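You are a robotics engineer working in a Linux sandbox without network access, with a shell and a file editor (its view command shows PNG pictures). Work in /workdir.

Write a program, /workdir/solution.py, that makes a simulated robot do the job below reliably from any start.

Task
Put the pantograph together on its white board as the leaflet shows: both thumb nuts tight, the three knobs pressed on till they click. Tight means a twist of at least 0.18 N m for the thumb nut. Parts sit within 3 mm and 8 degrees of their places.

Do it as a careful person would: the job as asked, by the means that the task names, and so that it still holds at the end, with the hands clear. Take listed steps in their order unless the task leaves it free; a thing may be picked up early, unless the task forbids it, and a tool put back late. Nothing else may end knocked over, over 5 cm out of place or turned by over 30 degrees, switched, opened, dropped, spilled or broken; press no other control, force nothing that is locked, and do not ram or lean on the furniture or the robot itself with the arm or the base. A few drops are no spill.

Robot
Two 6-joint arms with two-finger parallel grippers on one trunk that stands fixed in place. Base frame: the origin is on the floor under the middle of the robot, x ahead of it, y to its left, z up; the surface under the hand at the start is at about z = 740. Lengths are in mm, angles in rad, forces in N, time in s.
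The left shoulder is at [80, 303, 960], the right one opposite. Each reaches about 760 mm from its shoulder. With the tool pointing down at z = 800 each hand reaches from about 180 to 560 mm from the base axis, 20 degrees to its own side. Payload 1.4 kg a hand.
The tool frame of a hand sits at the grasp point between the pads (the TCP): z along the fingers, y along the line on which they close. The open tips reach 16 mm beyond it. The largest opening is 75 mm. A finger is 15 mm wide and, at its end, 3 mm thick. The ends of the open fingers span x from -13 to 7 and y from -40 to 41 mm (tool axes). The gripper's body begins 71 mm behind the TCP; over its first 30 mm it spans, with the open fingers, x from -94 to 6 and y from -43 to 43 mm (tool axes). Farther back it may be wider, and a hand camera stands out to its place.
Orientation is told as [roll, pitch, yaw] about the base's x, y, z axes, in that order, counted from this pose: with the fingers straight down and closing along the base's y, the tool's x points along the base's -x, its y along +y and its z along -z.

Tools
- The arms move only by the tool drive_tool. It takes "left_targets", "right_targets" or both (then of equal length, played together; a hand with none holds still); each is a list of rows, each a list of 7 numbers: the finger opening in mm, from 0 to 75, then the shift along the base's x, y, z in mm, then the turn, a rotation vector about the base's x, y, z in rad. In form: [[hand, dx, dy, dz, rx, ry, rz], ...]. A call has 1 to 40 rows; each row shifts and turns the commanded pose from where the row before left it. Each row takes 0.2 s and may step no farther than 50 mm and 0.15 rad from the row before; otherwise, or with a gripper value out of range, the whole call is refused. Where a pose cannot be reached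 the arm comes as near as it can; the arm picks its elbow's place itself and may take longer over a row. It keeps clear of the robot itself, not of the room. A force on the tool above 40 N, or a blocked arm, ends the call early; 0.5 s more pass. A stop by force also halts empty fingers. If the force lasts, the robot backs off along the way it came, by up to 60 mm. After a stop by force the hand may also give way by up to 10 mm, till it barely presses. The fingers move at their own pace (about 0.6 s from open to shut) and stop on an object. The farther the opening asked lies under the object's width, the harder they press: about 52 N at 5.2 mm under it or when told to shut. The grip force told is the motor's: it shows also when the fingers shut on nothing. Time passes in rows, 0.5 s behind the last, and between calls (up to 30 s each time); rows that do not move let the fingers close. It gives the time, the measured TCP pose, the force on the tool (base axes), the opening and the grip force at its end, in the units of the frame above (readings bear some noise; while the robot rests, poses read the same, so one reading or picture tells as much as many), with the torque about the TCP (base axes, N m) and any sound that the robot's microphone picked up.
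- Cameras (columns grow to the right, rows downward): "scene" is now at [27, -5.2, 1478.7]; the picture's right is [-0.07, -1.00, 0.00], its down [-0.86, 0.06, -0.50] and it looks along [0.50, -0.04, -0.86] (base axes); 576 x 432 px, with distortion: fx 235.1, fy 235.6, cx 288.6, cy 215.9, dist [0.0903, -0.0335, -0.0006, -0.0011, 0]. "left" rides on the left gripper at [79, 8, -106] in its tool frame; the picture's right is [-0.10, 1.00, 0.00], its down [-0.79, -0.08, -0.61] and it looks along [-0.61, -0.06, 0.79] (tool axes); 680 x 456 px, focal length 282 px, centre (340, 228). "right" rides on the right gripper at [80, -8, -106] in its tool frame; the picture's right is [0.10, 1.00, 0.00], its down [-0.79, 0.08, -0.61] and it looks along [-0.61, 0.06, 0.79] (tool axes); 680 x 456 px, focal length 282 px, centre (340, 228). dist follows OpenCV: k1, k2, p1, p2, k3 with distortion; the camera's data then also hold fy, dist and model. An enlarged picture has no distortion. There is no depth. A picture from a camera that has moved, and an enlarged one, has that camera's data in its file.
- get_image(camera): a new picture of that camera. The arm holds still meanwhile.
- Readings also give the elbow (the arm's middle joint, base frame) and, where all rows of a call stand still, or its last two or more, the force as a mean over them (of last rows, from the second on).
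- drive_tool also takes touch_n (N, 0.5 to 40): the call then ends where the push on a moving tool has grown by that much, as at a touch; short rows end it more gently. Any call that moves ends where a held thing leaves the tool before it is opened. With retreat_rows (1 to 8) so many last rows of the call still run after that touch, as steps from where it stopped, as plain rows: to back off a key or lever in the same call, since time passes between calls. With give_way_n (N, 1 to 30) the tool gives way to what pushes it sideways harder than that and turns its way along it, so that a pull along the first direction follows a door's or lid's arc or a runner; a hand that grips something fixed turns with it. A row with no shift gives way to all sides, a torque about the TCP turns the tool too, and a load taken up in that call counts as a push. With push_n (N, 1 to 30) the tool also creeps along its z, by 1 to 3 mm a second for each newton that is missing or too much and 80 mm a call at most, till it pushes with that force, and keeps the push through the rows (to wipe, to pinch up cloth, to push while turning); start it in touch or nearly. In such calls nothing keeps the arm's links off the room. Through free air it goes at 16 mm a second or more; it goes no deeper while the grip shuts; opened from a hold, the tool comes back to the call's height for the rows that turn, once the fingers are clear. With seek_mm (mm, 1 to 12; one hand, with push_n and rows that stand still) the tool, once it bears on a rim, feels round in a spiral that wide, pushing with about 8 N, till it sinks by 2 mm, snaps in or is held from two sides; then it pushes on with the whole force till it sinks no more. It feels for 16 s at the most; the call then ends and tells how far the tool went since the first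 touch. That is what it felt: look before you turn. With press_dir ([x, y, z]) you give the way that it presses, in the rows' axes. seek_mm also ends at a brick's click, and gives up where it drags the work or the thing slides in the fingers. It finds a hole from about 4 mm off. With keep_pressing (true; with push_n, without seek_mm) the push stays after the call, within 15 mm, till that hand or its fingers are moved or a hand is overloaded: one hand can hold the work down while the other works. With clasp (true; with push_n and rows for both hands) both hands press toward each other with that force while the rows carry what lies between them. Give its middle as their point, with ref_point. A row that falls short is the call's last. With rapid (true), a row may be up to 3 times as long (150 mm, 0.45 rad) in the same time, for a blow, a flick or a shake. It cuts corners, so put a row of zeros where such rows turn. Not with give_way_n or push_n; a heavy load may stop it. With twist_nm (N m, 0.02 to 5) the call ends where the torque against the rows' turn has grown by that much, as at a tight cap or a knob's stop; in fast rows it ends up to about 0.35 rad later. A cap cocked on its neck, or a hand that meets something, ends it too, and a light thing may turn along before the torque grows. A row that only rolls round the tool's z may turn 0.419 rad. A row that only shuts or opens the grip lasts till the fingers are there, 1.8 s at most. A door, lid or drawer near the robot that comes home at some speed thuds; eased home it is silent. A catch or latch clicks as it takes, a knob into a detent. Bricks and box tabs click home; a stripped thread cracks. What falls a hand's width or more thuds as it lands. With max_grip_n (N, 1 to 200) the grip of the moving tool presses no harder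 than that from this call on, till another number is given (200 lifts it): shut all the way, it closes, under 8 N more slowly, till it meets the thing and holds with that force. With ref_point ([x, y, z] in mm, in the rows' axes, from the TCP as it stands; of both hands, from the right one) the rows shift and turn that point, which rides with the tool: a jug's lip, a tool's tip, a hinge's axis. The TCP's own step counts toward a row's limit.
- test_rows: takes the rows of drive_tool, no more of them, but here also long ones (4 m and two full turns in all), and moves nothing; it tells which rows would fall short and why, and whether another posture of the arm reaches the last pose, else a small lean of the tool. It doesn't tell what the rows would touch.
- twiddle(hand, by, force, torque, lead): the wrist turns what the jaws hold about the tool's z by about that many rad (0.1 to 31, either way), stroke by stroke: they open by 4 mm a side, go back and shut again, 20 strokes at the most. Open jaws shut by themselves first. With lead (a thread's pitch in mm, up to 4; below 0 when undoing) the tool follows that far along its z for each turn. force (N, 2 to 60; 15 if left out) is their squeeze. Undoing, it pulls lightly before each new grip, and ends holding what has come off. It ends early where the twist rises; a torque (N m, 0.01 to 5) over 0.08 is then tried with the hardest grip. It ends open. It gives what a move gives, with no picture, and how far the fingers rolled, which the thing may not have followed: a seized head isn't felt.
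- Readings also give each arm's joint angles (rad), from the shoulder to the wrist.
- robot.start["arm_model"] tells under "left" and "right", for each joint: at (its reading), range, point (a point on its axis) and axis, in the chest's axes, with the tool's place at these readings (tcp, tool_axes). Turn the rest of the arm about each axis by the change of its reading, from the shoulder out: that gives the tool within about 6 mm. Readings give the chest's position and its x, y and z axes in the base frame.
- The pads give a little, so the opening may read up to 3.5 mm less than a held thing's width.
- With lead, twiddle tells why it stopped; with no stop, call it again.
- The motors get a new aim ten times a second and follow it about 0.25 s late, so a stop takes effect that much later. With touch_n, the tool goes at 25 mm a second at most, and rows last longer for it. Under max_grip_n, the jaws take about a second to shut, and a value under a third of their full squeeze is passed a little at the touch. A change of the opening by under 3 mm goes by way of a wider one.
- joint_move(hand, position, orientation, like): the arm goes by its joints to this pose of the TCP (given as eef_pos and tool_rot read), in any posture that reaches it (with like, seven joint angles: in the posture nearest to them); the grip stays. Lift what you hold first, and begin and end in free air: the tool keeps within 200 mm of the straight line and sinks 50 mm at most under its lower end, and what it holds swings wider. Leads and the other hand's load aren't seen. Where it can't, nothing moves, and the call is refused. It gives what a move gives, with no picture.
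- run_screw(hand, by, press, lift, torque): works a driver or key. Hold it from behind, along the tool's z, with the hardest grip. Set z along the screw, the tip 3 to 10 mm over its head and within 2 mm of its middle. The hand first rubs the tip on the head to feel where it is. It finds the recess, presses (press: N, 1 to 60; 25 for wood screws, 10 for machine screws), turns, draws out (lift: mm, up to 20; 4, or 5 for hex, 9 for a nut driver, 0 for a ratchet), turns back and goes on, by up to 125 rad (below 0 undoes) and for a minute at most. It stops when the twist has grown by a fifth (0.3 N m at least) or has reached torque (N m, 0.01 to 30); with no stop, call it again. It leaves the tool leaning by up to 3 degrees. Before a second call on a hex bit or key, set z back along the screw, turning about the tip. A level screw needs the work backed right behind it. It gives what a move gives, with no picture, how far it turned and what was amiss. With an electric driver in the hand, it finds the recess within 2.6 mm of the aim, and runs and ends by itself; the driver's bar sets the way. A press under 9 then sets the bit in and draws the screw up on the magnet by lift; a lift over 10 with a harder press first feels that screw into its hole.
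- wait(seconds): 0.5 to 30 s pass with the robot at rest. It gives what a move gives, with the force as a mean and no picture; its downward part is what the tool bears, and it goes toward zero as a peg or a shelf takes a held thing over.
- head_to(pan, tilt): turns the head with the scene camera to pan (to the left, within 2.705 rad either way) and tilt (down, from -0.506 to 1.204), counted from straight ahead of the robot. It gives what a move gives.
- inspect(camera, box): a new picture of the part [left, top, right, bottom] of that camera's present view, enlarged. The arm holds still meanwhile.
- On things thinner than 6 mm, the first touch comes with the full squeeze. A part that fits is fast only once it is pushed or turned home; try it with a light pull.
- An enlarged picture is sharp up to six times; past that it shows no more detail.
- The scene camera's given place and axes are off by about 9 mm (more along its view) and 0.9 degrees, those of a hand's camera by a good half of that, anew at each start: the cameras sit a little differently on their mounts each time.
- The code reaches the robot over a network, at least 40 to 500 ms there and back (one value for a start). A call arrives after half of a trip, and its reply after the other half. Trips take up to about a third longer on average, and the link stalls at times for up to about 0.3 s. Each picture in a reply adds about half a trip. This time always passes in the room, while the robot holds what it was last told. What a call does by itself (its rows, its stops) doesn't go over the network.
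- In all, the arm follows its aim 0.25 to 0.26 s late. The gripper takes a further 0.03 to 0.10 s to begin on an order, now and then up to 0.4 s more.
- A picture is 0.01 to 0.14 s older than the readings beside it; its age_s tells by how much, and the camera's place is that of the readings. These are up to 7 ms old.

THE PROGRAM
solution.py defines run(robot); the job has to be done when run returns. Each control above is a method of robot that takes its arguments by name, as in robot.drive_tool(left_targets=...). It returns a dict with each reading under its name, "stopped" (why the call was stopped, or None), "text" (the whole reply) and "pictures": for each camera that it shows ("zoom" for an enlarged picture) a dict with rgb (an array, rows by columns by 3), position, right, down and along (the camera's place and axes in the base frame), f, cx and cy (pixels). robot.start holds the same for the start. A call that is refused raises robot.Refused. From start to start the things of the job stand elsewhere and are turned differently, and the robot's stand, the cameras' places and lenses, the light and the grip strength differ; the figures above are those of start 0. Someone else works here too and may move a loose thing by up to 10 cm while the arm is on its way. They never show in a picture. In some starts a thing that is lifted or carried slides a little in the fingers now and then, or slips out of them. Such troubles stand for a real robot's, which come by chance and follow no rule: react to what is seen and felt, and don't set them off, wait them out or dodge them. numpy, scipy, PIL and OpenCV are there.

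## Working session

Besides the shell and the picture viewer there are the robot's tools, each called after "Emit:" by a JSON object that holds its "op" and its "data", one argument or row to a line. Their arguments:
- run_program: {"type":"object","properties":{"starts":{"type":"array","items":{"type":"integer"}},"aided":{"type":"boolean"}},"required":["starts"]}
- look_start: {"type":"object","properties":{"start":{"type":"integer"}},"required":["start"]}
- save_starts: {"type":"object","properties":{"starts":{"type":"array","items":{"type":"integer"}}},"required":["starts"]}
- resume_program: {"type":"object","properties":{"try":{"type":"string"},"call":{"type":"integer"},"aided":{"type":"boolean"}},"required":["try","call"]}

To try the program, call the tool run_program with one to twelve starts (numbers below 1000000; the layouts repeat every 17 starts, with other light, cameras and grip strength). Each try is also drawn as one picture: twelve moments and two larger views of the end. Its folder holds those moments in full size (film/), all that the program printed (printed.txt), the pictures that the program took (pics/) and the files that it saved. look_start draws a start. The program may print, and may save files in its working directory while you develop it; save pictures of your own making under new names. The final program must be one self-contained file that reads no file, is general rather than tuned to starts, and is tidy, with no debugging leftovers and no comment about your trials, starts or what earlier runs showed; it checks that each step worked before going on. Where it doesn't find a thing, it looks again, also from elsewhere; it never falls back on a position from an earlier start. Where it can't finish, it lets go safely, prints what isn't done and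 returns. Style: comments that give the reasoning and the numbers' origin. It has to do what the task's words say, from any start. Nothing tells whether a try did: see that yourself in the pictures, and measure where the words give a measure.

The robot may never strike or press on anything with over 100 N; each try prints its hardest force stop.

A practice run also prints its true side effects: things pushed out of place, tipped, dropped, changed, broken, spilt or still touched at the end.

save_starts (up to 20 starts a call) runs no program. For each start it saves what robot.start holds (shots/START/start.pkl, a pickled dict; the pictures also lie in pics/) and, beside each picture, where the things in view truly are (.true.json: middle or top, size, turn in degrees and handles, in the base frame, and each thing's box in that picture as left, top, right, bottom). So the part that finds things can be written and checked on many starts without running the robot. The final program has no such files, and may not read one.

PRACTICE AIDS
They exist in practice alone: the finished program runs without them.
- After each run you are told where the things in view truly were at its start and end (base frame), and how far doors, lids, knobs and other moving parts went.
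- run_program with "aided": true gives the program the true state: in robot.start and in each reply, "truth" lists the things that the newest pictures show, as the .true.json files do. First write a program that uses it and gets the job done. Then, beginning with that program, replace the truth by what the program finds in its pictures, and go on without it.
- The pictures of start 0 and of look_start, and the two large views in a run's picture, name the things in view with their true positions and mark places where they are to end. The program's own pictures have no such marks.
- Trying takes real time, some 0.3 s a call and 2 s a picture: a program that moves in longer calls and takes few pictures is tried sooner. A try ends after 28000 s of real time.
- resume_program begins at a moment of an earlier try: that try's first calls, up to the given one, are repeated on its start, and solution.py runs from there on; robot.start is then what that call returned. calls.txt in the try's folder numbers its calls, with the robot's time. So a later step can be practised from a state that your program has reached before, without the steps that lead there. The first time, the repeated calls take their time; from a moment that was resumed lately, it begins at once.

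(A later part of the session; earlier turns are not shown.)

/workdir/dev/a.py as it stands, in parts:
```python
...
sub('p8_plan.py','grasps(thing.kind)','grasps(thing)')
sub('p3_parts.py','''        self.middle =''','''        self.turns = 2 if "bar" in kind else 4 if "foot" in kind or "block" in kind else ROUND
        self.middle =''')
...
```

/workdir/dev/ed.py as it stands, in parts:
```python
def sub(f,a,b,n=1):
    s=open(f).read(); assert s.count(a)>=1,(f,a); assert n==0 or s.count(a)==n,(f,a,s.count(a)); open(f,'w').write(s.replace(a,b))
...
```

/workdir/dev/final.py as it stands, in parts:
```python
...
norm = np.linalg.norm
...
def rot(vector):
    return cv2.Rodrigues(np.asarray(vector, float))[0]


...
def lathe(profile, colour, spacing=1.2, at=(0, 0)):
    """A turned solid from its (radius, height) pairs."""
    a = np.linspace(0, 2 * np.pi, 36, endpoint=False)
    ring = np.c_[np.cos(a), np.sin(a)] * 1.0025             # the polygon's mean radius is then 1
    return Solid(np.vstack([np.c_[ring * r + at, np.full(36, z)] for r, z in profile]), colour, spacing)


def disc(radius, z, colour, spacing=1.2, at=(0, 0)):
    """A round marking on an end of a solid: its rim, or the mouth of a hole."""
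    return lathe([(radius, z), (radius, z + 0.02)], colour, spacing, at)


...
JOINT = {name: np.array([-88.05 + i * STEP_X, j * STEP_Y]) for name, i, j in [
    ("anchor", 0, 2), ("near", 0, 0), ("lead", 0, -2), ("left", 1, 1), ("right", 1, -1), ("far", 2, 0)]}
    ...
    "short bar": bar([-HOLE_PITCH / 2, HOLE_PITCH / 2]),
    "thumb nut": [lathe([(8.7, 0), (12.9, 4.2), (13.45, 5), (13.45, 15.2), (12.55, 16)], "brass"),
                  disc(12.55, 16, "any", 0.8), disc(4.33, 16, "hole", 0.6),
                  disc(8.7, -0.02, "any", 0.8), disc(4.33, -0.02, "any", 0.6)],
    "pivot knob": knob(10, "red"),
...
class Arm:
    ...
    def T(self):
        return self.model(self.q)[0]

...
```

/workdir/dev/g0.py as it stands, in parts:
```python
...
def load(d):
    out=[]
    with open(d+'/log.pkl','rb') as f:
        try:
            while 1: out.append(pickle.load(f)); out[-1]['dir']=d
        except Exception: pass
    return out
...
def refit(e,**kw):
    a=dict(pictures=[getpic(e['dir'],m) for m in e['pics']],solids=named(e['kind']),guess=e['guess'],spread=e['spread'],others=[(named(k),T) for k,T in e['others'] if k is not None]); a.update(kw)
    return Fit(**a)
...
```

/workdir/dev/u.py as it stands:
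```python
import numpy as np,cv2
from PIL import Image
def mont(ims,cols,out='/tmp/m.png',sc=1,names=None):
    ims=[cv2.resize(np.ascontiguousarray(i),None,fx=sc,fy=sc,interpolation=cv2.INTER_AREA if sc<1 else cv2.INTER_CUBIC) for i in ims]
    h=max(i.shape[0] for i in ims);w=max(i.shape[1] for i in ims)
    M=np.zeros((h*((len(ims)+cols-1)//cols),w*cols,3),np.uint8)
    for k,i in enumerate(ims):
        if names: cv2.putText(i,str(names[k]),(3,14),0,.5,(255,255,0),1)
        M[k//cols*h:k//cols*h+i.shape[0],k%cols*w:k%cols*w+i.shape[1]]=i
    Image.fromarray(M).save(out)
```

```bash
cd /workdir/dev; cat > st.py <<'E'
import sys,glob,re,numpy as np
np.set_printoptions(precision=1,suppress=True,linewidth=200)
vec=lambda s:[np.array([float(x) for x in m.split()]) for m in re.findall(r'\[([-\d. e+]+)\]',s)]
R={}
for r in sys.argv[2:]:
  for d in sorted(glob.glob(f'/workdir/runs/0{r}_*')):
    st=-1
    for l in open(d+'/log.txt'):
        if 'STATE' in l: st=int(l.split()[-1]); n=0; seat={}; first=None
        if 'PLAN' in l: hand=l.split()[5]
        if ' seat ' in l: seat[l.split()[3]]=vec(l)[-1]
        if ' sits ' in l: n+=1; sit=vec(l)[-2]; first=sit if first is None else first
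        if ' check ' in l and st>=0 and n:
            R.setdefault((st,hand),[]).append((d[-3:],n,np.mean(list(seat.values()),0) if seat else np.zeros(3),sit,vec(l)[-1][:3],first)); n=0
for k in sorted(R):
    v=R[k]; A=[np.array([x[i] for x in v]) for i in (2,3,4)]
    print(k,len(v),'tries',''.join(str(min(x[1],9)) for x in v),'seat',A[0].mean(0),A[0].std(0)[:2],'sit',A[1].mean(0),A[1].std(0)[:2],'end',A[2].mean(0),A[2].std(0)[:2])
    if str(k[0]) in sys.argv[1].split(','):
        for x in v: print('     ',*x)
E
python3 st.py 8 21 22 | sed 's/  */ /g'
```

```text
(0, 'left') 6 tries 111111 seat [0. 0. 0.] [0. 0.] sit [-0.6 0.1 -0.6] [0.4 0.5] end [-0.4 0.3 0.2] [0.3 0.3]
(0, 'right') 18 tries 111111111111111111 seat [0. 0. 0.] [0. 0.] sit [-0.1 -0.1 -0.6] [0.4 0.5] end [-0.3 -0.3 0.2] [0.4 0.3]
(1, 'right') 24 tries 111111111121111111111111 seat [0. 0. 0.] [0. 0.] sit [-0.1 -0.2 -0.5] [0.5 0.5] end [-0.1 0.1 -0.2] [0.2 0.5]
(2, 'left') 6 tries 111111 seat [0. 0. 0.] [0. 0.] sit [-0. -0.4 -0.6] [0.6 0.2] end [ 0.1 -0.1 0. ] [0.2 0.3]
(2, 'right') 18 tries 111111111111111111 seat [0. 0. 0.] [0. 0.] sit [-0.1 -0. -0.6] [0.5 0.5] end [0.1 0.1 0.1] [0.2 0.4]
(3, 'right') 24 tries 111111111111111111111111 seat [0. 0. 0.] [0. 0.] sit [-0.2 0.1 -0.6] [0.4 0.4] end [-0.1 -0.1 0. ] [0.3 0.3]
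(4, 'left') 24 tries 111111251111111111111111 seat [0.4 0.1 0.1] [0.3 0.3] sit [ 0.1 -0. 1.5] [0.4 0.4] end [ 0.4 0.3 -0.1] [0.3 0.3]
(5, 'left') 24 tries 111221112211111111111111 seat [ 0.2 -0. -0. ] [0.3 0.2] sit [ 0.4 -0.8 0.3] [0.4 0.4] end [ 0.4 -0.3 -0. ] [0.3 0.3]
(6, 'left') 24 tries 211111212111112111111121 seat [ 0.4 0.2 -0. ] [0.2 0.2] sit [-0.1 -0.1 -0.5] [0.6 0.5] end [ 0.3 -0.1 -0.2] [0.4 0.4]
(7, 'left') 15 tries 111112212241111 seat [ 0.2 -0.1 -0. ] [0.3 0.3] sit [ 0.2 -0. -0.4] [0.5 0.4] end [ 0.7 -0.2 0.2] [0.4 0.5]
(7, 'right') 9 tries 111111211 seat [0.3 0.1 0.3] [0.2 0.3] sit [0.8 0.4 0.5] [0.6 0.4] end [ 0.7 0.4 -0.1] [0.4 0.6]
(8, 'left') 8 tries 11222221 seat [0. 0.1 0.1] [0.4 0.3] sit [-0.8 0. 7.2] [0.5 0.2] end [-0.5 0.4 4.1] [0.4 0.2]
 t18 1 [-0.6 0.3 0.5] [-0.1 -0.1 6.7] [-0.8 -0. 4. ] [-0.1 -0.1 6.7]
 t22 1 [0.1 0.2 0.4] [-0.6 0. 7.6] [-0.8 0.6 4.5] [-0.6 0. 7.6]
 t33 2 [ 0.4 0. -0.5] [-1.4 -0.1 7. ] [-0.7 0.7 3.7] [ 0.4 -0.2 11.4]
 t41 2 [-0.5 0.7 0.5] [-0.6 0.4 7.2] [-0.8 0.2 4.3] [ 0.7 -0.3 11.9]
 101 2 [ 0.7 -0.4 -0.9] [-1. 0.5 6.8] [-0. 0.5 3.8] [ 0.2 -0.1 11.2]
 103 2 [-0.2 0.4 0.4] [-0.7 -0.2 6.7] [0. 0.5 4. ] [ 0.8 -0.3 11. ]
 107 2 [ 0.4 -0.1 0.1] [-1.5 -0.2 8. ] [-0.9 0.5 4.6] [ 0.5 -0.3 12.5]
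 109 1 [ 0. -0.3 0.1] [-0.3 0. 7.3] [-0.2 0.4 4.1] [-0.3 0. 7.3]
(8, 'right') 16 tries 2111129612412619 seat [0.4 0.1 0.1] [0.2 0.6] sit [-0.7 -0.8 7.2] [0.6 0.7] end [-0.5 -1. 4.9] [0.4 0.4]
 t23 2 [-0.1 -0.8 0.4] [ 0.1 -0.5 7.5] [-1.3 -1.8 4.9] [ 1.1 1.1 12.4]
 t29 1 [0.1 0.3 0.4] [-0.5 -0.5 7.7] [-0. -1. 5.1] [-0.5 -0.5 7.7]
 t34 1 [ 0.2 -0.7 0.8] [-0.7 -0.4 6.5] [-0.3 -0.9 5.1] [-0.7 -0.4 6.5]
 t37 1 [ 0.4 1.1 -0.5] [-0.8 -0.6 7.1] [-1.1 -0.7 5. ] [-0.8 -0.6 7.1]
 t42 1 [ 0.4 -0.3 0.6] [-0.2 -0.8 7.7] [-0.3 -1. 5.1] [-0.2 -0.8 7.7]
 t44 2 [ 0.6 -0.2 0.1] [-0.8 -0.4 7.2] [-0.5 -1.2 4.8] [-0. 0.8 11.4]
 t47 9 [ 0.6 0.3 -0.7] [-1.3 -0.9 7.1] [-0. -0.5 4.2] [ 0.1 0.8 11.8]
 t49 6 [ 0.8 0.7 -0.2] [-2.2 -1.7 7.2] [-0.7 -0.7 4.9] [ 0.7 0.5 11.6]
 100 1 [ 0.6 1.1 -0.7] [-0.9 -1.2 6.7] [-0.5 -0.6 4.7] [-0.9 -1.2 6.7]
 102 2 [ 0.2 -0.3 0.6] [-0.1 -1.3 6.7] [-0.9 -1.6 4.9] [ 0.6 0.8 11.5]
 104 4 [ 0.4 -0.3 0.2] [-0.2 -1.4 7.4] [-0.4 -1. 4.6] [ 0.4 0.7 11.8]
 105 1 [ 0.4 0.3 -0.1] [ 0.1 -0.1 7.3] [-0.3 -0.9 5.4] [ 0.1 -0.1 7.3]
 106 2 [ 0.2 -0.2 0.2] [-1. -0.3 7.4] [-0.7 -1.2 5.1] [ 0.4 -0.5 11.5]
 108 6 [0.7 0.6 0.2] [-1. -1.8 7.9] [-0.4 -1.2 4.8] [-0.2 1.1 12.6]
 110 1 [ 0.6 -0.4 0.6] [-0.9 1. 7.1] [-0.2 -0.6 4.9] [-0.9 1. 7.1]
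 111 9 [ 0.6 1.1 -0.6] [-0.5 -1.7 7. ] [-0.6 -0.4 4.4] [ 0.1 -0.2 11.9]
(9, 'right') 24 tries 211211111111111111111211 seat [0. 0.3 0.1] [0.4 0.4] sit [-0.6 -0.2 7. ] [0.5 0.5] end [-0.5 -0.3 4.3] [0.3 0.4]
(10, 'left') 6 tries 321111 seat [0. 0. 0.] [0. 0.] sit [ 0.4 -0.5 1.5] [0.4 0.7] end [ 0.8 -0.2 -2.6] [0.5 0.8]
(10, 'right') 18 tries 111111111111111111 seat [0. 0. 0.] [0. 0.] sit [-0.1 0.4 1. ] [0.4 0.4] end [ 0.4 1.1 -2.1] [0.3 0.2]
(11, 'left') 4 tries 1111 seat [ 0.8 -0.7 0.3] [0.2 0.3] sit [ 0.5 -0. 0.6] [1.1 0.6] end [ 0.3 -0.3 -1.6] [0.1 0.1]
(11, 'right') 20 tries 11111111111111111111 seat [ 0.6 -0.3 0.2] [0.5 0.4] sit [0.2 0.4 1.2] [0.6 0.8] end [ 1.1 0.4 -2.5] [0.4 0.3]
(12, 'left') 1 tries 1 seat [ 0.4 -0.1 0.2] [0. 0.] sit [0.9 0. 1.8] [0. 0.] end [ 0.7 -0.5 -2.4] [0. 0.]
(12, 'right') 23 tries 11111111131111121111111 seat [ 0.3 0.7 -0.1] [0.5 0.6] sit [-0.4 0.1 1. ] [0.5 0.6] end [ 0.8 1.6 -3.6] [0.6 0.5]
(13, 'right') 24 tries 111111111111111111111111 seat [ 0.1 1. -0.7] [0.6 0.7] sit [-1. -0.8 -0.8] [0.6 0.4] end [ 1.2 1. -0.5] [0.6 0.8]
(14, 'right') 24 tries 111111111111111111111111 seat [ 0.3 0.2 -0.5] [0.5 0.7] sit [ 0.6 0.5 -0.9] [0.6 0.4] end [ 0.5 0.3 -0.7] [0.9 0.6]
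```

```bash
cd /workdir/dev; cat g0.py | head -40
```

```text
import pickle,glob,sys,os
os.environ['OMP_NUM_THREADS']='1'
for f in sorted(glob.glob('/workdir/dev/p[0-9a-f]_*.py')): exec(compile(open(f).read(),f,'exec'))
from u import mont
from PIL import Image
np.set_printoptions(precision=1,suppress=True,linewidth=220)
def mm(t): return np.asarray(t)*[1,1,1,1e3,1e3,1e3]
def rundir(n,st=None): return glob.glob(f'/workdir/runs/{n:03d}_*'+('' if st is None else f'start{st}'))[0]
def load(d):
    out=[]
    with open(d+'/log.pkl','rb') as f:
        try:
            while 1: out.append(pickle.load(f)); out[-1]['dir']=d
        except Exception: pass
    return out
def getpic(d,m):
    p=Picture(dict(rgb=np.array(Image.open((glob.glob(f"{d}/p{m['no'][0]:04d}.png")+[f"{d}/pics/{m['no'][0]:03d}_{m['no'][1]}.png"])[0]).convert('RGB')),f=m['f'],cx=m['centre'][0]+.5,cy=m['centre'][1]+.5),m['camera']); return p
def named(k): return {None:SHEET,**SHAPE,'BOARD':BOARD,'PALM':PALM,**FINGERS}[k]
def refit(e,**kw):
    a=dict(pictures=[getpic(e['dir'],m) for m in e['pics']],solids=named(e['kind']),guess=e['guess'],spread=e['spread'],others=[(named(k),T) for k,T in e['others'] if k is not None]); a.update(kw)
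    return Fit(**a)
def draw(fit,k=0,gam=.7):
    e=fit.edges[k]; im=(255*(e.picture.rgb/255)**gam).astype(np.uint8); o=sum(len(x.points) for x in fit.edges[:k])
    for u,g in zip(e.linear(fit.T)[0],fit.found[o:]): cv2.circle(im,tuple(int(v*16) for v in u),16,(0,255,0) if g else (255,0,255),-1,cv2.LINE_AA,4)
    return im
def show(es,cols=4,sc=.55,out='/tmp/m1.png',k=0):
    ims=[];ns=[]
    for e in es:
        F=refit(e); ims.append(draw(F,min(k,len(F.edges)-1)) if F.support else getpic(e['dir'],e['pics'][0]).rgb); ns.append(f"{e['dir'].split('start')[-1]}:{e['n']} {e['by']} {e['kind']} {F.support:.2f}")
    mont(ims,cols,out,sc,ns)
def shape_fit(build,g0,sd,views,iters=5,reaches=(14,9,5,3,3,3,3,3)):
    g0=np.array(g0,float);sd=np.array(sd,float);g=g0.copy();fits=[None]*len(views)
    for it in range(iters):
        H=np.eye(len(g));b=-(g-g0)/sd; cache={}
        for vi,(pics,guess,spread,others,*ex) in enumerate(views):
            key=tuple(ex)
            if key not in cache: cache[key]=(build(g,*ex),[build(g+np.eye(len(g))[k]*.02,*ex) for k in range(len(g))])
            S,Sd=cache[key]
            if fits[vi] is None: F=fits[vi]=Fit(pics,S,guess,spread,others)
            F=fits[vi]; F.edges=[Edges(p,S,F.T,others) for p in pics]; F.count=0; F.finely()
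```

```bash
cd /workdir/dev; cat > n1.py <<'E'
from g0 import *
def nut(s,h=1,r=None):
    r=r or s
    return [lathe([(8.7*s, 0), (12.9*s, 4.2*h), (13.45*s, 5*h), (13.45*s, 15.2*h), (12.55*s, 16*h)], "brass"),
                  disc(12.55*s, 16*h, "any", 0.8), disc(4.33*r, 16*h, "hole", 0.6),
                  disc(8.7*s, -0.02, "any", 0.8), disc(4.33*r, -0.02, "any", 0.6)]
M={'1':nut(1),'s':nut(1.007,1.007),'r':nut(1.007)}
R={k:[] for k in M}; Q={k:[] for k in M}
for d in sorted(glob.glob('/workdir/runs/022*')):
    L=load(d); F=[e for e in L if e['what']=='fit' and e['kind']=='thumb nut']
    for j in('left','right'):
        N=np.r_[JOINT[j],38]
        e=[e for e in F if e['by']=='look_at' and norm(e['T'][:3,3]-N)<3][-1]
        v=e['T'][:3,3]-e['pics'][0]['camera'][:3,3]; B=rot([0,0,np.arctan2(v[1],v[0])])
        m=[e for e in F if e['by']=='measure' and norm(e['T'][:2,3]-N[:2])<20][-1]
        v=m['T'][:3,3]-m['pics'][0]['camera'][:3,3]; C=rot([0,0,np.arctan2(v[1],v[0])])
        for k,S in M.items():
            f=refit(e,solids=S); R[k].append([*((f.T[:3,3]-N)@B),f.support*10])
            f=refit(m,solids=S); Q[k].append([*((f.T[:3,3]-m['T'][:3,3])@C),f.support*10])
np.set_printoptions(precision=2)
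for k in M: print(k,np.mean(R[k],0),np.std(R[k],0),np.mean(Q[k],0),np.std(Q[k],0))
E
python3 n1.py
```

```text
1 [-0.63 -0.09  0.45  8.26] [0.49 0.18 0.52 0.31] [0.   0.   0.   9.41] [0.   0.   0.   0.61]
s [-0.01 -0.09 -0.38  8.3 ] [0.45 0.18 0.51 0.28] [ 0.68 -0.   -0.62  9.42] [0.09 0.02 0.1  0.62]
r [-0.03 -0.09 -0.24  8.27] [0.48 0.18 0.55 0.27] [ 0.48 -0.   -0.4   9.41] [0.1  0.02 0.12 0.59]
```

```bash
cd /workdir/dev; python3 - <<'E'
from ed import *
sub('p3_parts.py','''[lathe([(8.7, 0), (12.9, 4.2), (13.45, 5), (13.45, 15.2), (12.55, 16)], "brass"),
                  disc(12.55, 16, "any", 0.8), disc(4.33, 16, "hole", 0.6),
                  disc(8.7, -0.02, "any", 0.8), disc(4.33, -0.02, "any", 0.6)],''','''[lathe([(8.75, 0), (13, 4.2), (13.55, 5), (13.55, 15.2), (12.65, 16)], "brass"),
                  disc(12.65, 16, "any", 0.8), disc(4.35, 16, "hole", 0.6),
                  disc(8.75, -0.02, "any", 0.8), disc(4.35, -0.02, "any", 0.6)],''')
E
mkdir -p v22; cp p*_*.py v22/; python3 mkfinal.py; cp final.py ../solution.py
```

```text
never read: {'_'}
1883 lines
```

Emit:
{"op": "run_program", "data": {
  "starts": [112,113,114,115,116,117,118,119,120,121,122,123]
}}

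```text
start 112: the program ran to its end; ended at 1601 s after 1044 calls; force stops 0; side effects: none; picture: runs/023_start112/film.png
truly, at the start (base frame, mm): threaded foot middle [431.0, -217.0, 765.0], turned -162.0 degrees; threaded foot middle [403.0, -339.0, 765.0], turned -21.0 degrees; pivot foot middle [570.0, -330.0, 765.0], turned 51.0 degrees; pivot foot middle [465.0, -277.0, 765.0], turned -81.0 degrees; long bar middle [484.0, 333.0, 756.0], turned -3.0 degrees; short bar middle [487.0, 385.0, 756.0], turned -3.0 degrees; long bar middle [489.0, 437.0, 756.0], turned -3.0 degrees; short bar middle [492.0, 489.0, 756.0], turned -3.0 degrees; lead holder middle [527.0, -387.0, 782.0], turned -85.0 degrees; ring weight middle [716.0, -314.0, 745.0], turned -47.0 degrees; thumb nut middle [563.0, -221.0, 748.0], turned 87.0 degrees; thumb nut middle [352.0, -366.0, 748.0], turned 145.0 degrees; pivot knob middle [644.0, -145.0, 749.0], turned -12.0 degrees; pivot knob middle [702.0, -366.0, 749.0], turned -175.0 degrees; anchor knob middle [504.0, -207.0, 749.0], turned -27.0 degrees; bar rest middle [488.0, 411.0, 746.0], turned -93.0 degrees
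truly, at the end (base frame, mm): threaded foot middle [453.0, 118.0, 779.0], turned -93.0 degrees; threaded foot middle [453.0, -38.0, 779.0], turned -2.0 degrees; pivot foot middle [359.0, 40.0, 779.0], turned 90.0 degrees; pivot foot middle [546.0, 40.0, 779.0], turned -90.0 degrees; long bar middle [453.0, 118.0, 779.0], turned -39.0 degrees; short bar middle [406.0, 1.0, 778.0], turned -39.0 degrees; long bar middle [453.0, -37.0, 787.0], turned -140.0 degrees; short bar middle [406.0, 79.0, 788.0], turned 39.0 degrees; lead holder middle [358.0, -115.0, 789.0], turned -44.0 degrees; ring weight middle [358.0, -116.0, 817.0], turned -18.0 degrees; thumb nut middle [453.0, 118.0, 800.0], turned 97.0 degrees; thumb nut middle [453.0, -38.0, 800.0], turned 150.0 degrees; pivot knob middle [546.0, 40.0, 801.0], turned 5.0 degrees; pivot knob middle [359.0, 40.0, 801.0], turned -103.0 degrees; anchor knob middle [359.0, 195.0, 792.0], turned 27.0 degrees; brass collar middle [367.0, 720.0, 744.0], turned 63.0 degrees
The pantograph is put together.

start 113: the program ran to its end; ended at 1866 s after 1190 calls; force stops 0; side effects: none; picture: runs/023_start113/film.png
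truly, at the start (base frame, mm): threaded foot middle [529.0, -334.0, 765.0], turned 88.0 degrees; threaded foot middle [188.0, -237.0, 765.0], turned -99.0 degrees; pivot foot middle [279.0, -290.0, 765.0], turned 109.0 degrees; pivot foot middle [283.0, -353.0, 765.0], turned -109.0 degrees; long bar middle [375.0, 385.0, 756.0], turned 14.0 degrees; short bar middle [362.0, 436.0, 756.0], turned 14.0 degrees; long bar middle [350.0, 487.0, 756.0], turned 14.0 degrees; short bar middle [338.0, 537.0, 756.0], turned 14.0 degrees; lead holder middle [403.0, -230.0, 782.0], turned -114.0 degrees; ring weight middle [523.0, -113.0, 745.0], turned -136.0 degrees; thumb nut middle [345.0, -156.0, 748.0], turned -37.0 degrees; thumb nut middle [473.0, -316.0, 748.0], turned 85.0 degrees; pivot knob middle [405.0, -168.0, 749.0], turned 179.0 degrees; pivot knob middle [534.0, -263.0, 749.0], turned -45.0 degrees; anchor knob middle [420.0, -300.0, 749.0], turned 85.0 degrees; bar rest middle [356.0, 461.0, 746.0], turned -76.0 degrees
truly, at the end (base frame, mm): threaded foot middle [353.0, 12.0, 779.0], turned 178.0 degrees; threaded foot middle [353.0, 168.0, 779.0], turned -2.0 degrees; pivot foot middle [447.0, 90.0, 779.0], turned 90.0 degrees; pivot foot middle [259.0, 90.0, 779.0], turned 0.0 degrees; long bar middle [353.0, 167.0, 779.0], turned -39.0 degrees; short bar middle [306.0, 52.0, 778.0], turned -39.0 degrees; long bar middle [353.0, 13.0, 787.0], turned 39.0 degrees; short bar middle [306.0, 129.0, 788.0], turned 39.0 degrees; ring weight middle [258.0, -66.0, 817.0], turned -120.0 degrees; thumb nut middle [353.0, 168.0, 800.0], turned -60.0 degrees; thumb nut middle [353.0, 12.0, 800.0], turned 103.0 degrees; pivot knob middle [447.0, 90.0, 801.0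], turned 167.0 degrees; pivot knob middle [259.0, 90.0, 801.0], turned -8.0 degrees; anchor knob middle [259.0, 245.0, 792.0], turned -174.0 degrees; bar rest middle [356.0, 461.0, 746.0], turned -76.0 degrees; top handle middle [377.0, 760.0, 773.0], turned 90.0 degrees
Trouble: the thumb nut has slipped out of the fingers.
Trouble: the anchor knob is not where it was.
The pantograph is put together.

start 114: the program ran to its end; ended at 1705 s after 1087 calls; force stops 0; side effects: pg nut0 on the floor; picture: runs/023_start114/film.png
truly, at the start (base frame, mm): threaded foot middle [322.0, -232.0, 765.0], turned -176.0 degrees; threaded foot middle [404.0, -215.0, 765.0], turned -87.0 degrees; pivot foot middle [503.0, -212.0, 765.0], turned -124.0 degrees; pivot foot middle [407.0, -259.0, 765.0], turned -105.0 degrees; long bar middle [335.0, 313.0, 756.0], turned -21.0 degrees; short bar middle [354.0, 361.0, 756.0], turned -21.0 degrees; long bar middle [372.0, 410.0, 756.0], turned -21.0 degrees; short bar middle [390.0, 459.0, 756.0], turned -21.0 degrees; lead holder middle [412.0, -351.0, 782.0], turned -120.0 degrees; ring weight middle [422.0, -417.0, 745.0], turned 100.0 degrees; thumb nut middle [227.0, -409.0, 748.0], turned 41.0 degrees; thumb nut middle [348.0, -406.0, 748.0], turned 70.0 degrees; pivot knob middle [281.0, -235.0, 749.0], turned -59.0 degrees; pivot knob middle [204.0, -252.0, 749.0], turned -124.0 degrees; anchor knob middle [242.0, -349.0, 749.0], turned -41.0 degrees; bar rest middle [363.0, 386.0, 746.0], turned -111.0 degrees
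truly, at the end (base frame, mm): threaded foot middle [353.0, -37.0, 779.0], turned 180.0 degrees; threaded foot middle [353.0, 118.0, 779.0], turned -3.0 degrees; pivot foot middle [447.0, 40.0, 779.0], turned -90.0 degrees; pivot foot middle [259.0, 40.0, 779.0], turned 0.0 degrees; long bar middle [353.0, 118.0, 779.0], turned -39.0 degrees; short bar middle [306.0, 1.0, 778.0], turned -39.0 degrees; long bar middle [354.0, -37.0, 787.0], turned 40.0 degrees; short bar middle [306.0, 79.0, 787.0], turned 39.0 degrees; lead holder middle [412.0, -351.0, 782.0], turned -120.0 degrees; ring weight middle [422.0, -417.0, 745.0], turned 100.0 degrees; thumb nut middle [353.0, 118.0, 800.0], turned 120.0 degrees; pivot knob middle [281.0, -235.0, 749.0], turned -59.0 degrees; pivot knob middle [204.0, -252.0, 749.0], turned -124.0 degrees; anchor knob middle [242.0, -349.0, 749.0], turned -41.0 degrees; brass collar middle [267.0, 720.0, 744.0], turned 63.0 degrees; top handle middle [377.0, 710.0, 773.0], turned 90.0 degrees
Trouble: the thumb nut has slipped out of the fingers.
Trouble: no loose thumb nut is to be seen.
Trouble: no loose thumb nut is to be seen.
Trouble: no loose thumb nut is to be seen.
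Trouble: no loose thumb nut is to be seen.
Trouble: no loose thumb nut is to be seen.
Trouble: no loose thumb nut is to be seen.
Not done: thumb nut (right); anchor knob (anchor); pivot knob (far); pivot knob (near); lead holder (lead); ring weight (lead).

start 115: the program ran to its end; ended at 1562 s after 1009 calls; force stops 0; side effects: none; picture: runs/023_start115/film.png
truly, at the start (base frame, mm): threaded foot middle [345.0, -332.0, 765.0], turned -10.0 degrees; threaded foot middle [569.0, -324.0, 765.0], turned 62.0 degrees; pivot foot middle [306.0, -233.0, 765.0], turned -138.0 degrees; pivot foot middle [260.0, -240.0, 765.0], turned 80.0 degrees; long bar middle [396.0, 332.0, 756.0], turned 5.0 degrees; short bar middle [391.0, 384.0, 756.0], turned 5.0 degrees; long bar middle [387.0, 436.0, 756.0], turned 5.0 degrees; short bar middle [382.0, 487.0, 756.0], turned 5.0 degrees; lead holder middle [441.0, -281.0, 782.0], turned -62.0 degrees; ring weight middle [498.0, -423.0, 745.0], turned -100.0 degrees; thumb nut middle [645.0, -318.0, 748.0], turned 155.0 degrees; thumb nut middle [255.0, -409.0, 748.0], turned -132.0 degrees; pivot knob middle [512.0, -260.0, 749.0], turned -130.0 degrees; pivot knob middle [386.0, -240.0, 749.0], turned 1.0 degrees; anchor knob middle [254.0, -309.0, 749.0], turned -165.0 degrees; bar rest middle [389.0, 410.0, 746.0], turned -85.0 degrees
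truly, at the end (base frame, mm): threaded foot middle [403.0, 118.0, 779.0], turned 88.0 degrees; pivot foot middle [497.0, 40.0, 779.0], turned -180.0 degrees; pivot foot middle [309.0, 40.0, 779.0], turned 90.0 degrees; long bar middle [403.0, 117.0, 779.0], turned -39.0 degrees; short bar middle [356.0, 1.0, 778.0], turned -39.0 degrees; long bar middle [403.0, -37.0, 787.0], turned 39.0 degrees; short bar middle [356.0, 79.0, 788.0], turned 40.0 degrees; ring weight middle [309.0, -116.0, 817.0], turned -42.0 degrees; thumb nut middle [403.0, 118.0, 800.0], turned 176.0 degrees; thumb nut middle [403.0, -38.0, 800.0], turned -58.0 degrees; pivot knob middle [497.0, 40.0, 801.0], turned -91.0 degrees; pivot knob middle [309.0, 40.0, 801.0], turned 29.0 degrees; anchor knob middle [309.0, 195.0, 792.0], turned -19.0 degrees; brass collar middle [317.0, 720.0, 744.0], turned 63.0 degrees; bar rest middle [389.0, 410.0, 746.0], turned -85.0 degrees; top handle middle [427.0, 710.0, 773.0], turned 90.0 degrees
The pantograph is put together.

start 116: the program ran to its end; ended at 1555 s after 1012 calls; force stops 0; side effects: none; picture: runs/023_start116/film.png
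truly, at the start (base frame, mm): threaded foot middle [364.0, -477.0, 765.0], turned 25.0 degrees; threaded foot middle [253.0, -502.0, 765.0], turned 130.0 degrees; pivot foot middle [246.0, -316.0, 765.0], turned 107.0 degrees; pivot foot middle [197.0, -447.0, 765.0], turned -5.0 degrees; long bar middle [381.0, 243.0, 756.0], turned 11.0 degrees; short bar middle [371.0, 294.0, 756.0], turned 11.0 degrees; long bar middle [361.0, 345.0, 756.0], turned 11.0 degrees; short bar middle [352.0, 396.0, 756.0], turned 11.0 degrees; lead holder middle [436.0, -418.0, 782.0], turned -84.0 degrees; ring weight middle [553.0, -284.0, 745.0], turned 82.0 degrees; thumb nut middle [199.0, -378.0, 748.0], turned 65.0 degrees; thumb nut middle [508.0, -458.0, 748.0], turned -53.0 degrees; pivot knob middle [511.0, -159.0, 749.0], turned -171.0 degrees; pivot knob middle [313.0, -320.0, 749.0], turned -21.0 degrees; anchor knob middle [476.0, -327.0, 749.0], turned 106.0 degrees; pantograph board middle [347.0, -60.0, 767.0], turned -90.0 degrees
truly, at the end (base frame, mm): threaded foot middle [353.0, 18.0, 779.0], turned 89.0 degrees; threaded foot middle [353.0, -137.0, 779.0], turned -92.0 degrees; pivot foot middle [447.0, -60.0, 779.0], turned 90.0 degrees; long bar middle [353.0, 17.0, 779.0], turned -39.0 degrees; short bar middle [306.0, -99.0, 778.0], turned -39.0 degrees; long bar middle [353.0, -137.0, 787.0], turned 39.0 degrees; short bar middle [306.0, -22.0, 788.0], turned 40.0 degrees; ring weight middle [259.0, -216.0, 817.0], turned 136.0 degrees; thumb nut middle [353.0, 18.0, 801.0], turned -180.0 degrees; thumb nut middle [353.0, -137.0, 800.0], turned -39.0 degrees; pivot knob middle [447.0, -60.0, 801.0], turned -162.0 degrees; pivot knob middle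 [259.0, -60.0, 801.0], turned 86.0 degrees; anchor knob middle [259.0, 95.0, 792.0], turned 157.0 degrees; brass collar middle [267.0, 620.0, 744.0], turned 63.0 degrees; top handle middle [377.0, 610.0, 773.0], turned 90.0 degrees; short spacer middle [317.0, 700.0, 744.0], turned -73.0 degrees
The pantograph is put together.

start 117: the program ran to its end; ended at 1757 s after 1143 calls; force stops 0; side effects: none; picture: runs/023_start117/film.png
truly, at the start (base frame, mm): threaded foot middle [548.0, -305.0, 765.0], turned 171.0 degrees; threaded foot middle [309.0, -301.0, 765.0], turned -138.0 degrees; pivot foot middle [468.0, -340.0, 765.0], turned -135.0 degrees; pivot foot middle [286.0, -425.0, 765.0], turned -78.0 degrees; long bar middle [503.0, 306.0, 756.0], turned -13.0 degrees; short bar middle [515.0, 357.0, 756.0], turned -13.0 degrees; long bar middle [527.0, 407.0, 756.0], turned -13.0 degrees; short bar middle [539.0, 458.0, 756.0], turned -13.0 degrees; lead holder middle [459.0, -268.0, 782.0], turned -75.0 degrees; ring weight middle [251.0, -217.0, 745.0], turned 75.0 degrees; thumb nut middle [450.0, -434.0, 748.0], turned 40.0 degrees; thumb nut middle [276.0, -353.0, 748.0], turned -2.0 degrees; pivot knob middle [367.0, -301.0, 749.0], turned 162.0 degrees; pivot knob middle [379.0, -194.0, 749.0], turned 32.0 degrees; anchor knob middle [561.0, -222.0, 749.0], turned 89.0 degrees; holder block middle [459.0, -268.0, 762.0], turned -75.0 degrees
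truly, at the end (base frame, mm): threaded foot middle [403.0, 118.0, 779.0], turned -3.0 degrees; pivot foot middle [497.0, 40.0, 779.0], turned -90.0 degrees; long bar middle [403.0, 117.0, 779.0], turned -39.0 degrees; short bar middle [356.0, 1.0, 778.0], turned -39.0 degrees; long bar middle [403.0, -38.0, 787.0], turned 39.0 degrees; short bar middle [355.0, 79.0, 788.0], turned 39.0 degrees; ring weight middle [309.0, -116.0, 817.0], turned 63.0 degrees; thumb nut middle [403.0, -38.0, 800.0], turned 65.0 degrees; thumb nut middle [403.0, 118.0, 800.0], turned 87.0 degrees; pivot knob middle [309.0, 40.0, 801.0], turned -143.0 degrees; pivot knob middle [497.0, 40.0, 801.0], turned 48.0 degrees; anchor knob middle [309.0, 195.0, 792.0], turned 160.0 degrees; brass collar middle [317.0, 720.0, 744.0], turned 63.0 degrees; top handle middle [427.0, 710.0, 773.0], turned 90.0 degrees; holder block middle [459.0, -268.0, 762.0], turned -75.0 degrees; bar rest middle [521.0, 382.0, 746.0], turned -103.0 degrees
Trouble: the ring weight is not where it was.
The pantograph is put together.

start 118: the program ran to its end; ended at 1844 s after 1118 calls; force stops 0; side effects: none; picture: runs/023_start118/film.png
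truly, at the start (base frame, mm): threaded foot middle [366.0, -342.0, 765.0], turned 41.0 degrees; threaded foot middle [318.0, -216.0, 765.0], turned 126.0 degrees; pivot foot middle [508.0, -273.0, 765.0], turned 132.0 degrees; pivot foot middle [380.0, -287.0, 765.0], turned -12.0 degrees; long bar middle [468.0, 383.0, 756.0], turned 28.0 degrees; short bar middle [444.0, 429.0, 756.0], turned 28.0 degrees; long bar middle [420.0, 475.0, 756.0], turned 28.0 degrees; short bar middle [395.0, 521.0, 756.0], turned 28.0 degrees; lead holder middle [437.0, -328.0, 782.0], turned -76.0 degrees; ring weight middle [674.0, -101.0, 745.0], turned -45.0 degrees; thumb nut middle [742.0, -251.0, 748.0], turned 170.0 degrees; thumb nut middle [420.0, -231.0, 748.0], turned 13.0 degrees; pivot knob middle [437.0, -144.0, 749.0], turned 75.0 degrees; pivot knob middle [317.0, -283.0, 749.0], turned -4.0 degrees; anchor knob middle [532.0, -193.0, 749.0], turned -161.0 degrees; bar rest middle [432.0, 452.0, 746.0], turned -62.0 degrees
truly, at the end (base frame, mm): pivot foot middle [547.0, 90.0, 779.0], turned -180.0 degrees; pivot foot middle [359.0, 91.0, 779.0], turned 0.0 degrees; long bar middle [453.0, 168.0, 779.0], turned -39.0 degrees; short bar middle [406.0, 51.0, 778.0], turned -40.0 degrees; long bar middle [453.0, 12.0, 787.0], turned 39.0 degrees; short bar middle [406.0, 129.0, 788.0], turned 39.0 degrees; ring weight middle [359.0, -66.0, 817.0], turned -39.0 degrees; thumb nut middle [453.0, 13.0, 800.0], turned -173.0 degrees; thumb nut middle [453.0, 168.0, 800.0], turned 41.0 degrees; pivot knob middle [547.0, 90.0, 801.0], turned 107.0 degrees; pivot knob middle [359.0, 91.0, 801.0], turned 96.0 degrees; anchor knob middle [359.0, 245.0, 792.0],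 turned -74.0 degrees; bar rest middle [432.0, 452.0, 746.0], turned -62.0 degrees; brass collar middle [367.0, 770.0, 744.0], turned 63.0 degrees; holder block middle [437.0, -328.0, 762.0], turned -76.0 degrees; top handle middle [477.0, 760.0, 773.0], turned 90.0 degrees
Trouble: the pivot knob is not where it was.
The pantograph is put together.

start 119: the program ran to its end; ended at 1547 s after 1001 calls; force stops 0; side effects: none; picture: runs/023_start119/film.png
truly, at the start (base frame, mm): threaded foot middle [333.0, -417.0, 765.0], turned -76.0 degrees; threaded foot middle [484.0, -352.0, 765.0], turned 39.0 degrees; pivot foot middle [342.0, -471.0, 765.0], turned 64.0 degrees; pivot foot middle [449.0, -406.0, 765.0], turned 64.0 degrees; long bar middle [509.0, 238.0, 756.0], turned 10.0 degrees; short bar middle [500.0, 289.0, 756.0], turned 10.0 degrees; long bar middle [492.0, 340.0, 756.0], turned 10.0 degrees; short bar middle [483.0, 392.0, 756.0], turned 10.0 degrees; lead holder middle [574.0, -387.0, 782.0], turned -99.0 degrees; ring weight middle [302.0, -356.0, 745.0], turned 57.0 degrees; thumb nut middle [681.0, -420.0, 748.0], turned 154.0 degrees; thumb nut middle [410.0, -461.0, 748.0], turned 54.0 degrees; pivot knob middle [292.0, -287.0, 749.0], turned -11.0 degrees; pivot knob middle [401.0, -357.0, 749.0], turned 10.0 degrees; anchor knob middle [393.0, -406.0, 749.0], turned -72.0 degrees; bar rest middle [496.0, 315.0, 746.0], turned -80.0 degrees
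truly, at the end (base frame, mm): threaded foot middle [453.0, -137.0, 779.0], turned -2.0 degrees; threaded foot middle [453.0, 17.0, 779.0], turned 88.0 degrees; pivot foot middle [359.0, -60.0, 779.0], turned 180.0 degrees; long bar middle [453.0, 17.0, 779.0], turned -39.0 degrees; short bar middle [406.0, -99.0, 778.0], turned -39.0 degrees; long bar middle [453.0, -137.0, 787.0], turned -140.0 degrees; short bar middle [406.0, -21.0, 788.0], turned 39.0 degrees; lead holder middle [359.0, -215.0, 789.0], turned -70.0 degrees; ring weight middle [359.0, -216.0, 817.0], turned 144.0 degrees; thumb nut middle [453.0, -138.0, 800.0], turned 127.0 degrees; thumb nut middle [453.0, 17.0, 800.0], turned 80.0 degrees; pivot knob middle [359.0, -60.0, 801.0], turned -32.0 degrees; pivot knob middle [547.0, -60.0, 801.0], turned 50.0 degrees; anchor knob middle [359.0, 95.0, 792.0], turned -4.0 degrees; brass collar middle [367.0, 620.0, 744.0], turned 63.0 degrees; top handle middle [477.0, 610.0, 773.0], turned 90.0 degrees
The pantograph is put together.

start 120: the program ran to its end; ended at 2019 s after 1205 calls; force stops 0; side effects: none; picture: runs/023_start120/film.png
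truly, at the start (base frame, mm): threaded foot middle [352.0, -210.0, 765.0], turned -108.0 degrees; threaded foot middle [501.0, -216.0, 765.0], turned 59.0 degrees; pivot foot middle [441.0, -345.0, 765.0], turned 116.0 degrees; pivot foot middle [344.0, -423.0, 765.0], turned -42.0 degrees; long bar middle [468.0, 325.0, 756.0], turned 4.0 degrees; short bar middle [465.0, 376.0, 756.0], turned 4.0 degrees; long bar middle [461.0, 428.0, 756.0], turned 4.0 degrees; short bar middle [458.0, 480.0, 756.0], turned 4.0 degrees; lead holder middle [534.0, -350.0, 782.0], turned -120.0 degrees; ring weight middle [532.0, -273.0, 745.0], turned 85.0 degrees; thumb nut middle [391.0, -421.0, 748.0], turned -76.0 degrees; thumb nut middle [675.0, -288.0, 748.0], turned -118.0 degrees; pivot knob middle [666.0, -1.0, 749.0], turned 150.0 degrees; pivot knob middle [481.0, -287.0, 749.0], turned -30.0 degrees; anchor knob middle [422.0, -190.0, 749.0], turned -108.0 degrees; pantograph board middle [497.0, 40.0, 767.0], turned -90.0 degrees
truly, at the end (base frame, mm): threaded foot middle [503.0, -37.0, 779.0], turned -92.0 degrees; pivot foot middle [597.0, 40.0, 779.0], turned 180.0 degrees; long bar middle [503.0, 118.0, 779.0], turned -40.0 degrees; short bar middle [456.0, 1.0, 778.0], turned -39.0 degrees; long bar middle [503.0, -37.0, 787.0], turned 39.0 degrees; short bar middle [456.0, 79.0, 788.0], turned 39.0 degrees; lead holder middle [408.0, -115.0, 789.0], turned -79.0 degrees; ring weight middle [408.0, -116.0, 817.0], turned 110.0 degrees; thumb nut middle [503.0, -38.0, 800.0], turned -67.0 degrees; thumb nut middle [503.0, 118.0, 800.0], turned -70.0 degrees; pivot knob middle [597.0, 40.0, 801.0], turned 156.0 degrees; pivot knob middle [409.0,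 40.0, 801.0], turned 13.0 degrees; anchor knob middle [409.0, 195.0, 792.0], turned -62.0 degrees; brass collar middle [417.0, 720.0, 744.0], turned 63.0 degrees; bar rest middle [463.0, 402.0, 746.0], turned -86.0 degrees; top handle middle [527.0, 710.0, 773.0], turned 90.0 degrees
Trouble: the long bar has slipped out of the fingers.
The pantograph is put together.

start 121: the program ran to its end; ended at 1625 s after 1054 calls; force stops 0; side effects: none; picture: runs/023_start121/film.png
truly, at the start (base frame, mm): threaded foot middle [547.0, -348.0, 765.0], turned 52.0 degrees; threaded foot middle [441.0, -191.0, 765.0], turned -16.0 degrees; pivot foot middle [399.0, -242.0, 765.0], turned 62.0 degrees; pivot foot middle [528.0, -301.0, 765.0], turned -43.0 degrees; long bar middle [453.0, 325.0, 756.0], turned -7.0 degrees; short bar middle [459.0, 376.0, 756.0], turned -7.0 degrees; long bar middle [466.0, 428.0, 756.0], turned -7.0 degrees; short bar middle [472.0, 480.0, 756.0], turned -7.0 degrees; lead holder middle [449.0, -348.0, 782.0], turned -120.0 degrees; ring weight middle [304.0, -242.0, 745.0], turned 5.0 degrees; thumb nut middle [524.0, -403.0, 748.0], turned -85.0 degrees; thumb nut middle [376.0, -344.0, 748.0], turned -49.0 degrees; pivot knob middle [556.0, -230.0, 749.0], turned -86.0 degrees; pivot knob middle [286.0, -419.0, 749.0], turned 60.0 degrees; anchor knob middle [415.0, -412.0, 749.0], turned -5.0 degrees; bar rest middle [462.0, 402.0, 746.0], turned -97.0 degrees
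truly, at the end (base frame, mm): threaded foot middle [453.0, 118.0, 779.0], turned -3.0 degrees; pivot foot middle [547.0, 40.0, 779.0], turned 90.0 degrees; pivot foot middle [359.0, 40.0, 779.0], turned 0.0 degrees; long bar middle [453.0, 117.0, 779.0], turned -39.0 degrees; short bar middle [406.0, 1.0, 778.0], turned -40.0 degrees; long bar middle [453.0, -38.0, 787.0], turned -141.0 degrees; short bar middle [405.0, 79.0, 788.0], turned 39.0 degrees; lead holder middle [359.0, -116.0, 789.0], turned -80.0 degrees; ring weight middle [359.0, -116.0, 817.0], turned -48.0 degrees; thumb nut middle [453.0, -38.0, 800.0], turned -103.0 degrees; thumb nut middle [453.0, 118.0, 800.0], turned -28.0 degrees; pivot knob middle [547.0, 40.0, 801.0], turned -48.0 degrees; pivot knob middle [359.0, 40.0, 801.0], turned 173.0 degrees; anchor knob middle [359.0, 195.0, 792.0], turned 72.0 degrees; brass collar middle [367.0, 720.0, 744.0], turned 63.0 degrees; top handle middle [477.0, 710.0, 773.0], turned 90.0 degrees
Trouble: the thumb nut has slipped out of the fingers.
Trouble: the ring weight has slipped out of the fingers.
The pantograph is put together.

start 122: the program ran to its end; ended at 1610 s after 985 calls; force stops 0; side effects: none; picture: runs/023_start122/film.png
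truly, at the start (base frame, mm): threaded foot middle [513.0, -259.0, 765.0], turned -37.0 degrees; threaded foot middle [380.0, -435.0, 765.0], turned 84.0 degrees; pivot foot middle [385.0, -292.0, 765.0], turned -107.0 degrees; pivot foot middle [269.0, -304.0, 765.0], turned 35.0 degrees; long bar middle [333.0, 272.0, 756.0], turned -11.0 degrees; short bar middle [343.0, 323.0, 756.0], turned -11.0 degrees; long bar middle [353.0, 375.0, 756.0], turned -11.0 degrees; short bar middle [363.0, 426.0, 756.0], turned -11.0 degrees; lead holder middle [295.0, -377.0, 782.0], turned -90.0 degrees; ring weight middle [477.0, -469.0, 745.0], turned -62.0 degrees; thumb nut middle [318.0, -272.0, 748.0], turned -93.0 degrees; thumb nut middle [626.0, -231.0, 748.0], turned 67.0 degrees; pivot knob middle [374.0, -343.0, 749.0], turned -69.0 degrees; pivot knob middle [241.0, -362.0, 749.0], turned -71.0 degrees; anchor knob middle [449.0, -375.0, 749.0], turned -17.0 degrees; pantograph board middle [347.0, -10.0, 767.0], turned -90.0 degrees
truly, at the end (base frame, mm): threaded foot middle [353.0, -87.0, 779.0], turned 178.0 degrees; pivot foot middle [259.0, -10.0, 779.0], turned -180.0 degrees; long bar middle [353.0, 68.0, 779.0], turned -39.0 degrees; short bar middle [306.0, -49.0, 778.0], turned -40.0 degrees; long bar middle [354.0, -87.0, 787.0], turned -141.0 degrees; short bar middle [306.0, 29.0, 788.0], turned 39.0 degrees; lead holder middle [260.0, -165.0, 789.0], turned 11.0 degrees; ring weight middle [259.0, -165.0, 817.0], turned 1.0 degrees; thumb nut middle [353.0, 67.0, 800.0], turned -120.0 degrees; thumb nut middle [353.0, -88.0, 800.0], turned 15.0 degrees; pivot knob middle [447.0, -10.0, 801.0], turned -27.0 degrees; pivot knob middle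 [259.0, -10.0, 801.0], turned 63.0 degrees; anchor knob middle [259.0, 145.0, 792.0], turned 35.0 degrees; brass collar middle [267.0, 670.0, 744.0], turned 63.0 degrees; holder block middle [295.0, -377.0, 762.0], turned -90.0 degrees; top handle middle [377.0, 660.0, 773.0], turned 90.0 degrees
The pantograph is put together.

start 123: the program ran to its end; ended at 1522 s after 946 calls; force stops 0; side effects: none; picture: runs/023_start123/film.png
truly, at the start (base frame, mm): threaded foot middle [272.0, -313.0, 765.0], turned -37.0 degrees; threaded foot middle [407.0, -263.0, 765.0], turned 84.0 degrees; pivot foot middle [378.0, -344.0, 765.0], turned 143.0 degrees; pivot foot middle [544.0, -304.0, 765.0], turned -143.0 degrees; long bar middle [482.0, 261.0, 756.0], turned -2.0 degrees; short bar middle [484.0, 313.0, 756.0], turned -2.0 degrees; long bar middle [486.0, 365.0, 756.0], turned -2.0 degrees; short bar middle [488.0, 417.0, 756.0], turned -2.0 degrees; lead holder middle [429.0, -439.0, 782.0], turned -110.0 degrees; ring weight middle [575.0, -416.0, 745.0], turned -102.0 degrees; thumb nut middle [647.0, -278.0, 748.0], turned 121.0 degrees; thumb nut middle [316.0, -369.0, 748.0], turned 105.0 degrees; pivot knob middle [548.0, -362.0, 749.0], turned 133.0 degrees; pivot knob middle [354.0, -483.0, 749.0], turned 169.0 degrees; anchor knob middle [351.0, -274.0, 749.0], turned -174.0 degrees; holder block middle [429.0, -439.0, 762.0], turned -110.0 degrees
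truly, at the end (base frame, mm): threaded foot middle [403.0, -88.0, 779.0], turned 87.0 degrees; threaded foot middle [403.0, 68.0, 779.0], turned 87.0 degrees; pivot foot middle [497.0, -10.0, 779.0], turned -90.0 degrees; long bar middle [403.0, 68.0, 779.0], turned -39.0 degrees; short bar middle [356.0, -49.0, 778.0], turned -40.0 degrees; long bar middle [403.0, -87.0, 787.0], turned 39.0 degrees; short bar middle [356.0, 29.0, 788.0], turned 39.0 degrees; ring weight middle [309.0, -166.0, 817.0], turned -57.0 degrees; thumb nut middle [403.0, 68.0, 800.0], turned 87.0 degrees; thumb nut middle [403.0, -88.0, 800.0], turned 156.0 degrees; pivot knob middle [497.0, -10.0, 801.0], turned 172.0 degrees; pivot knob middle [309.0, -10.0, 801.0], turned -119.0 degrees; anchor knob middle [309.0, 145.0, 792.0], turned -124.0 degrees; brass collar middle [317.0, 670.0, 744.0], turned 63.0 degrees; holder block middle [428.0, -438.0, 762.0], turned -110.0 degrees; top handle middle [427.0, 660.0, 773.0], turned 90.0 degrees
The pantograph is put together.
```

```bash
cd /workdir/runs/023_start116; ls; ls pics | wc -l; head -3 calls.txt | cut -c1-300; grep -n -i "twist\|torque" calls.txt | cut -c1-260 | head -40
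```

```text
calls.txt
film
film.png
pics
printed.txt
solution.py
656
1 5.3 s drive_tool
2 8.8 s drive_tool
3 9.9 s head_to
```

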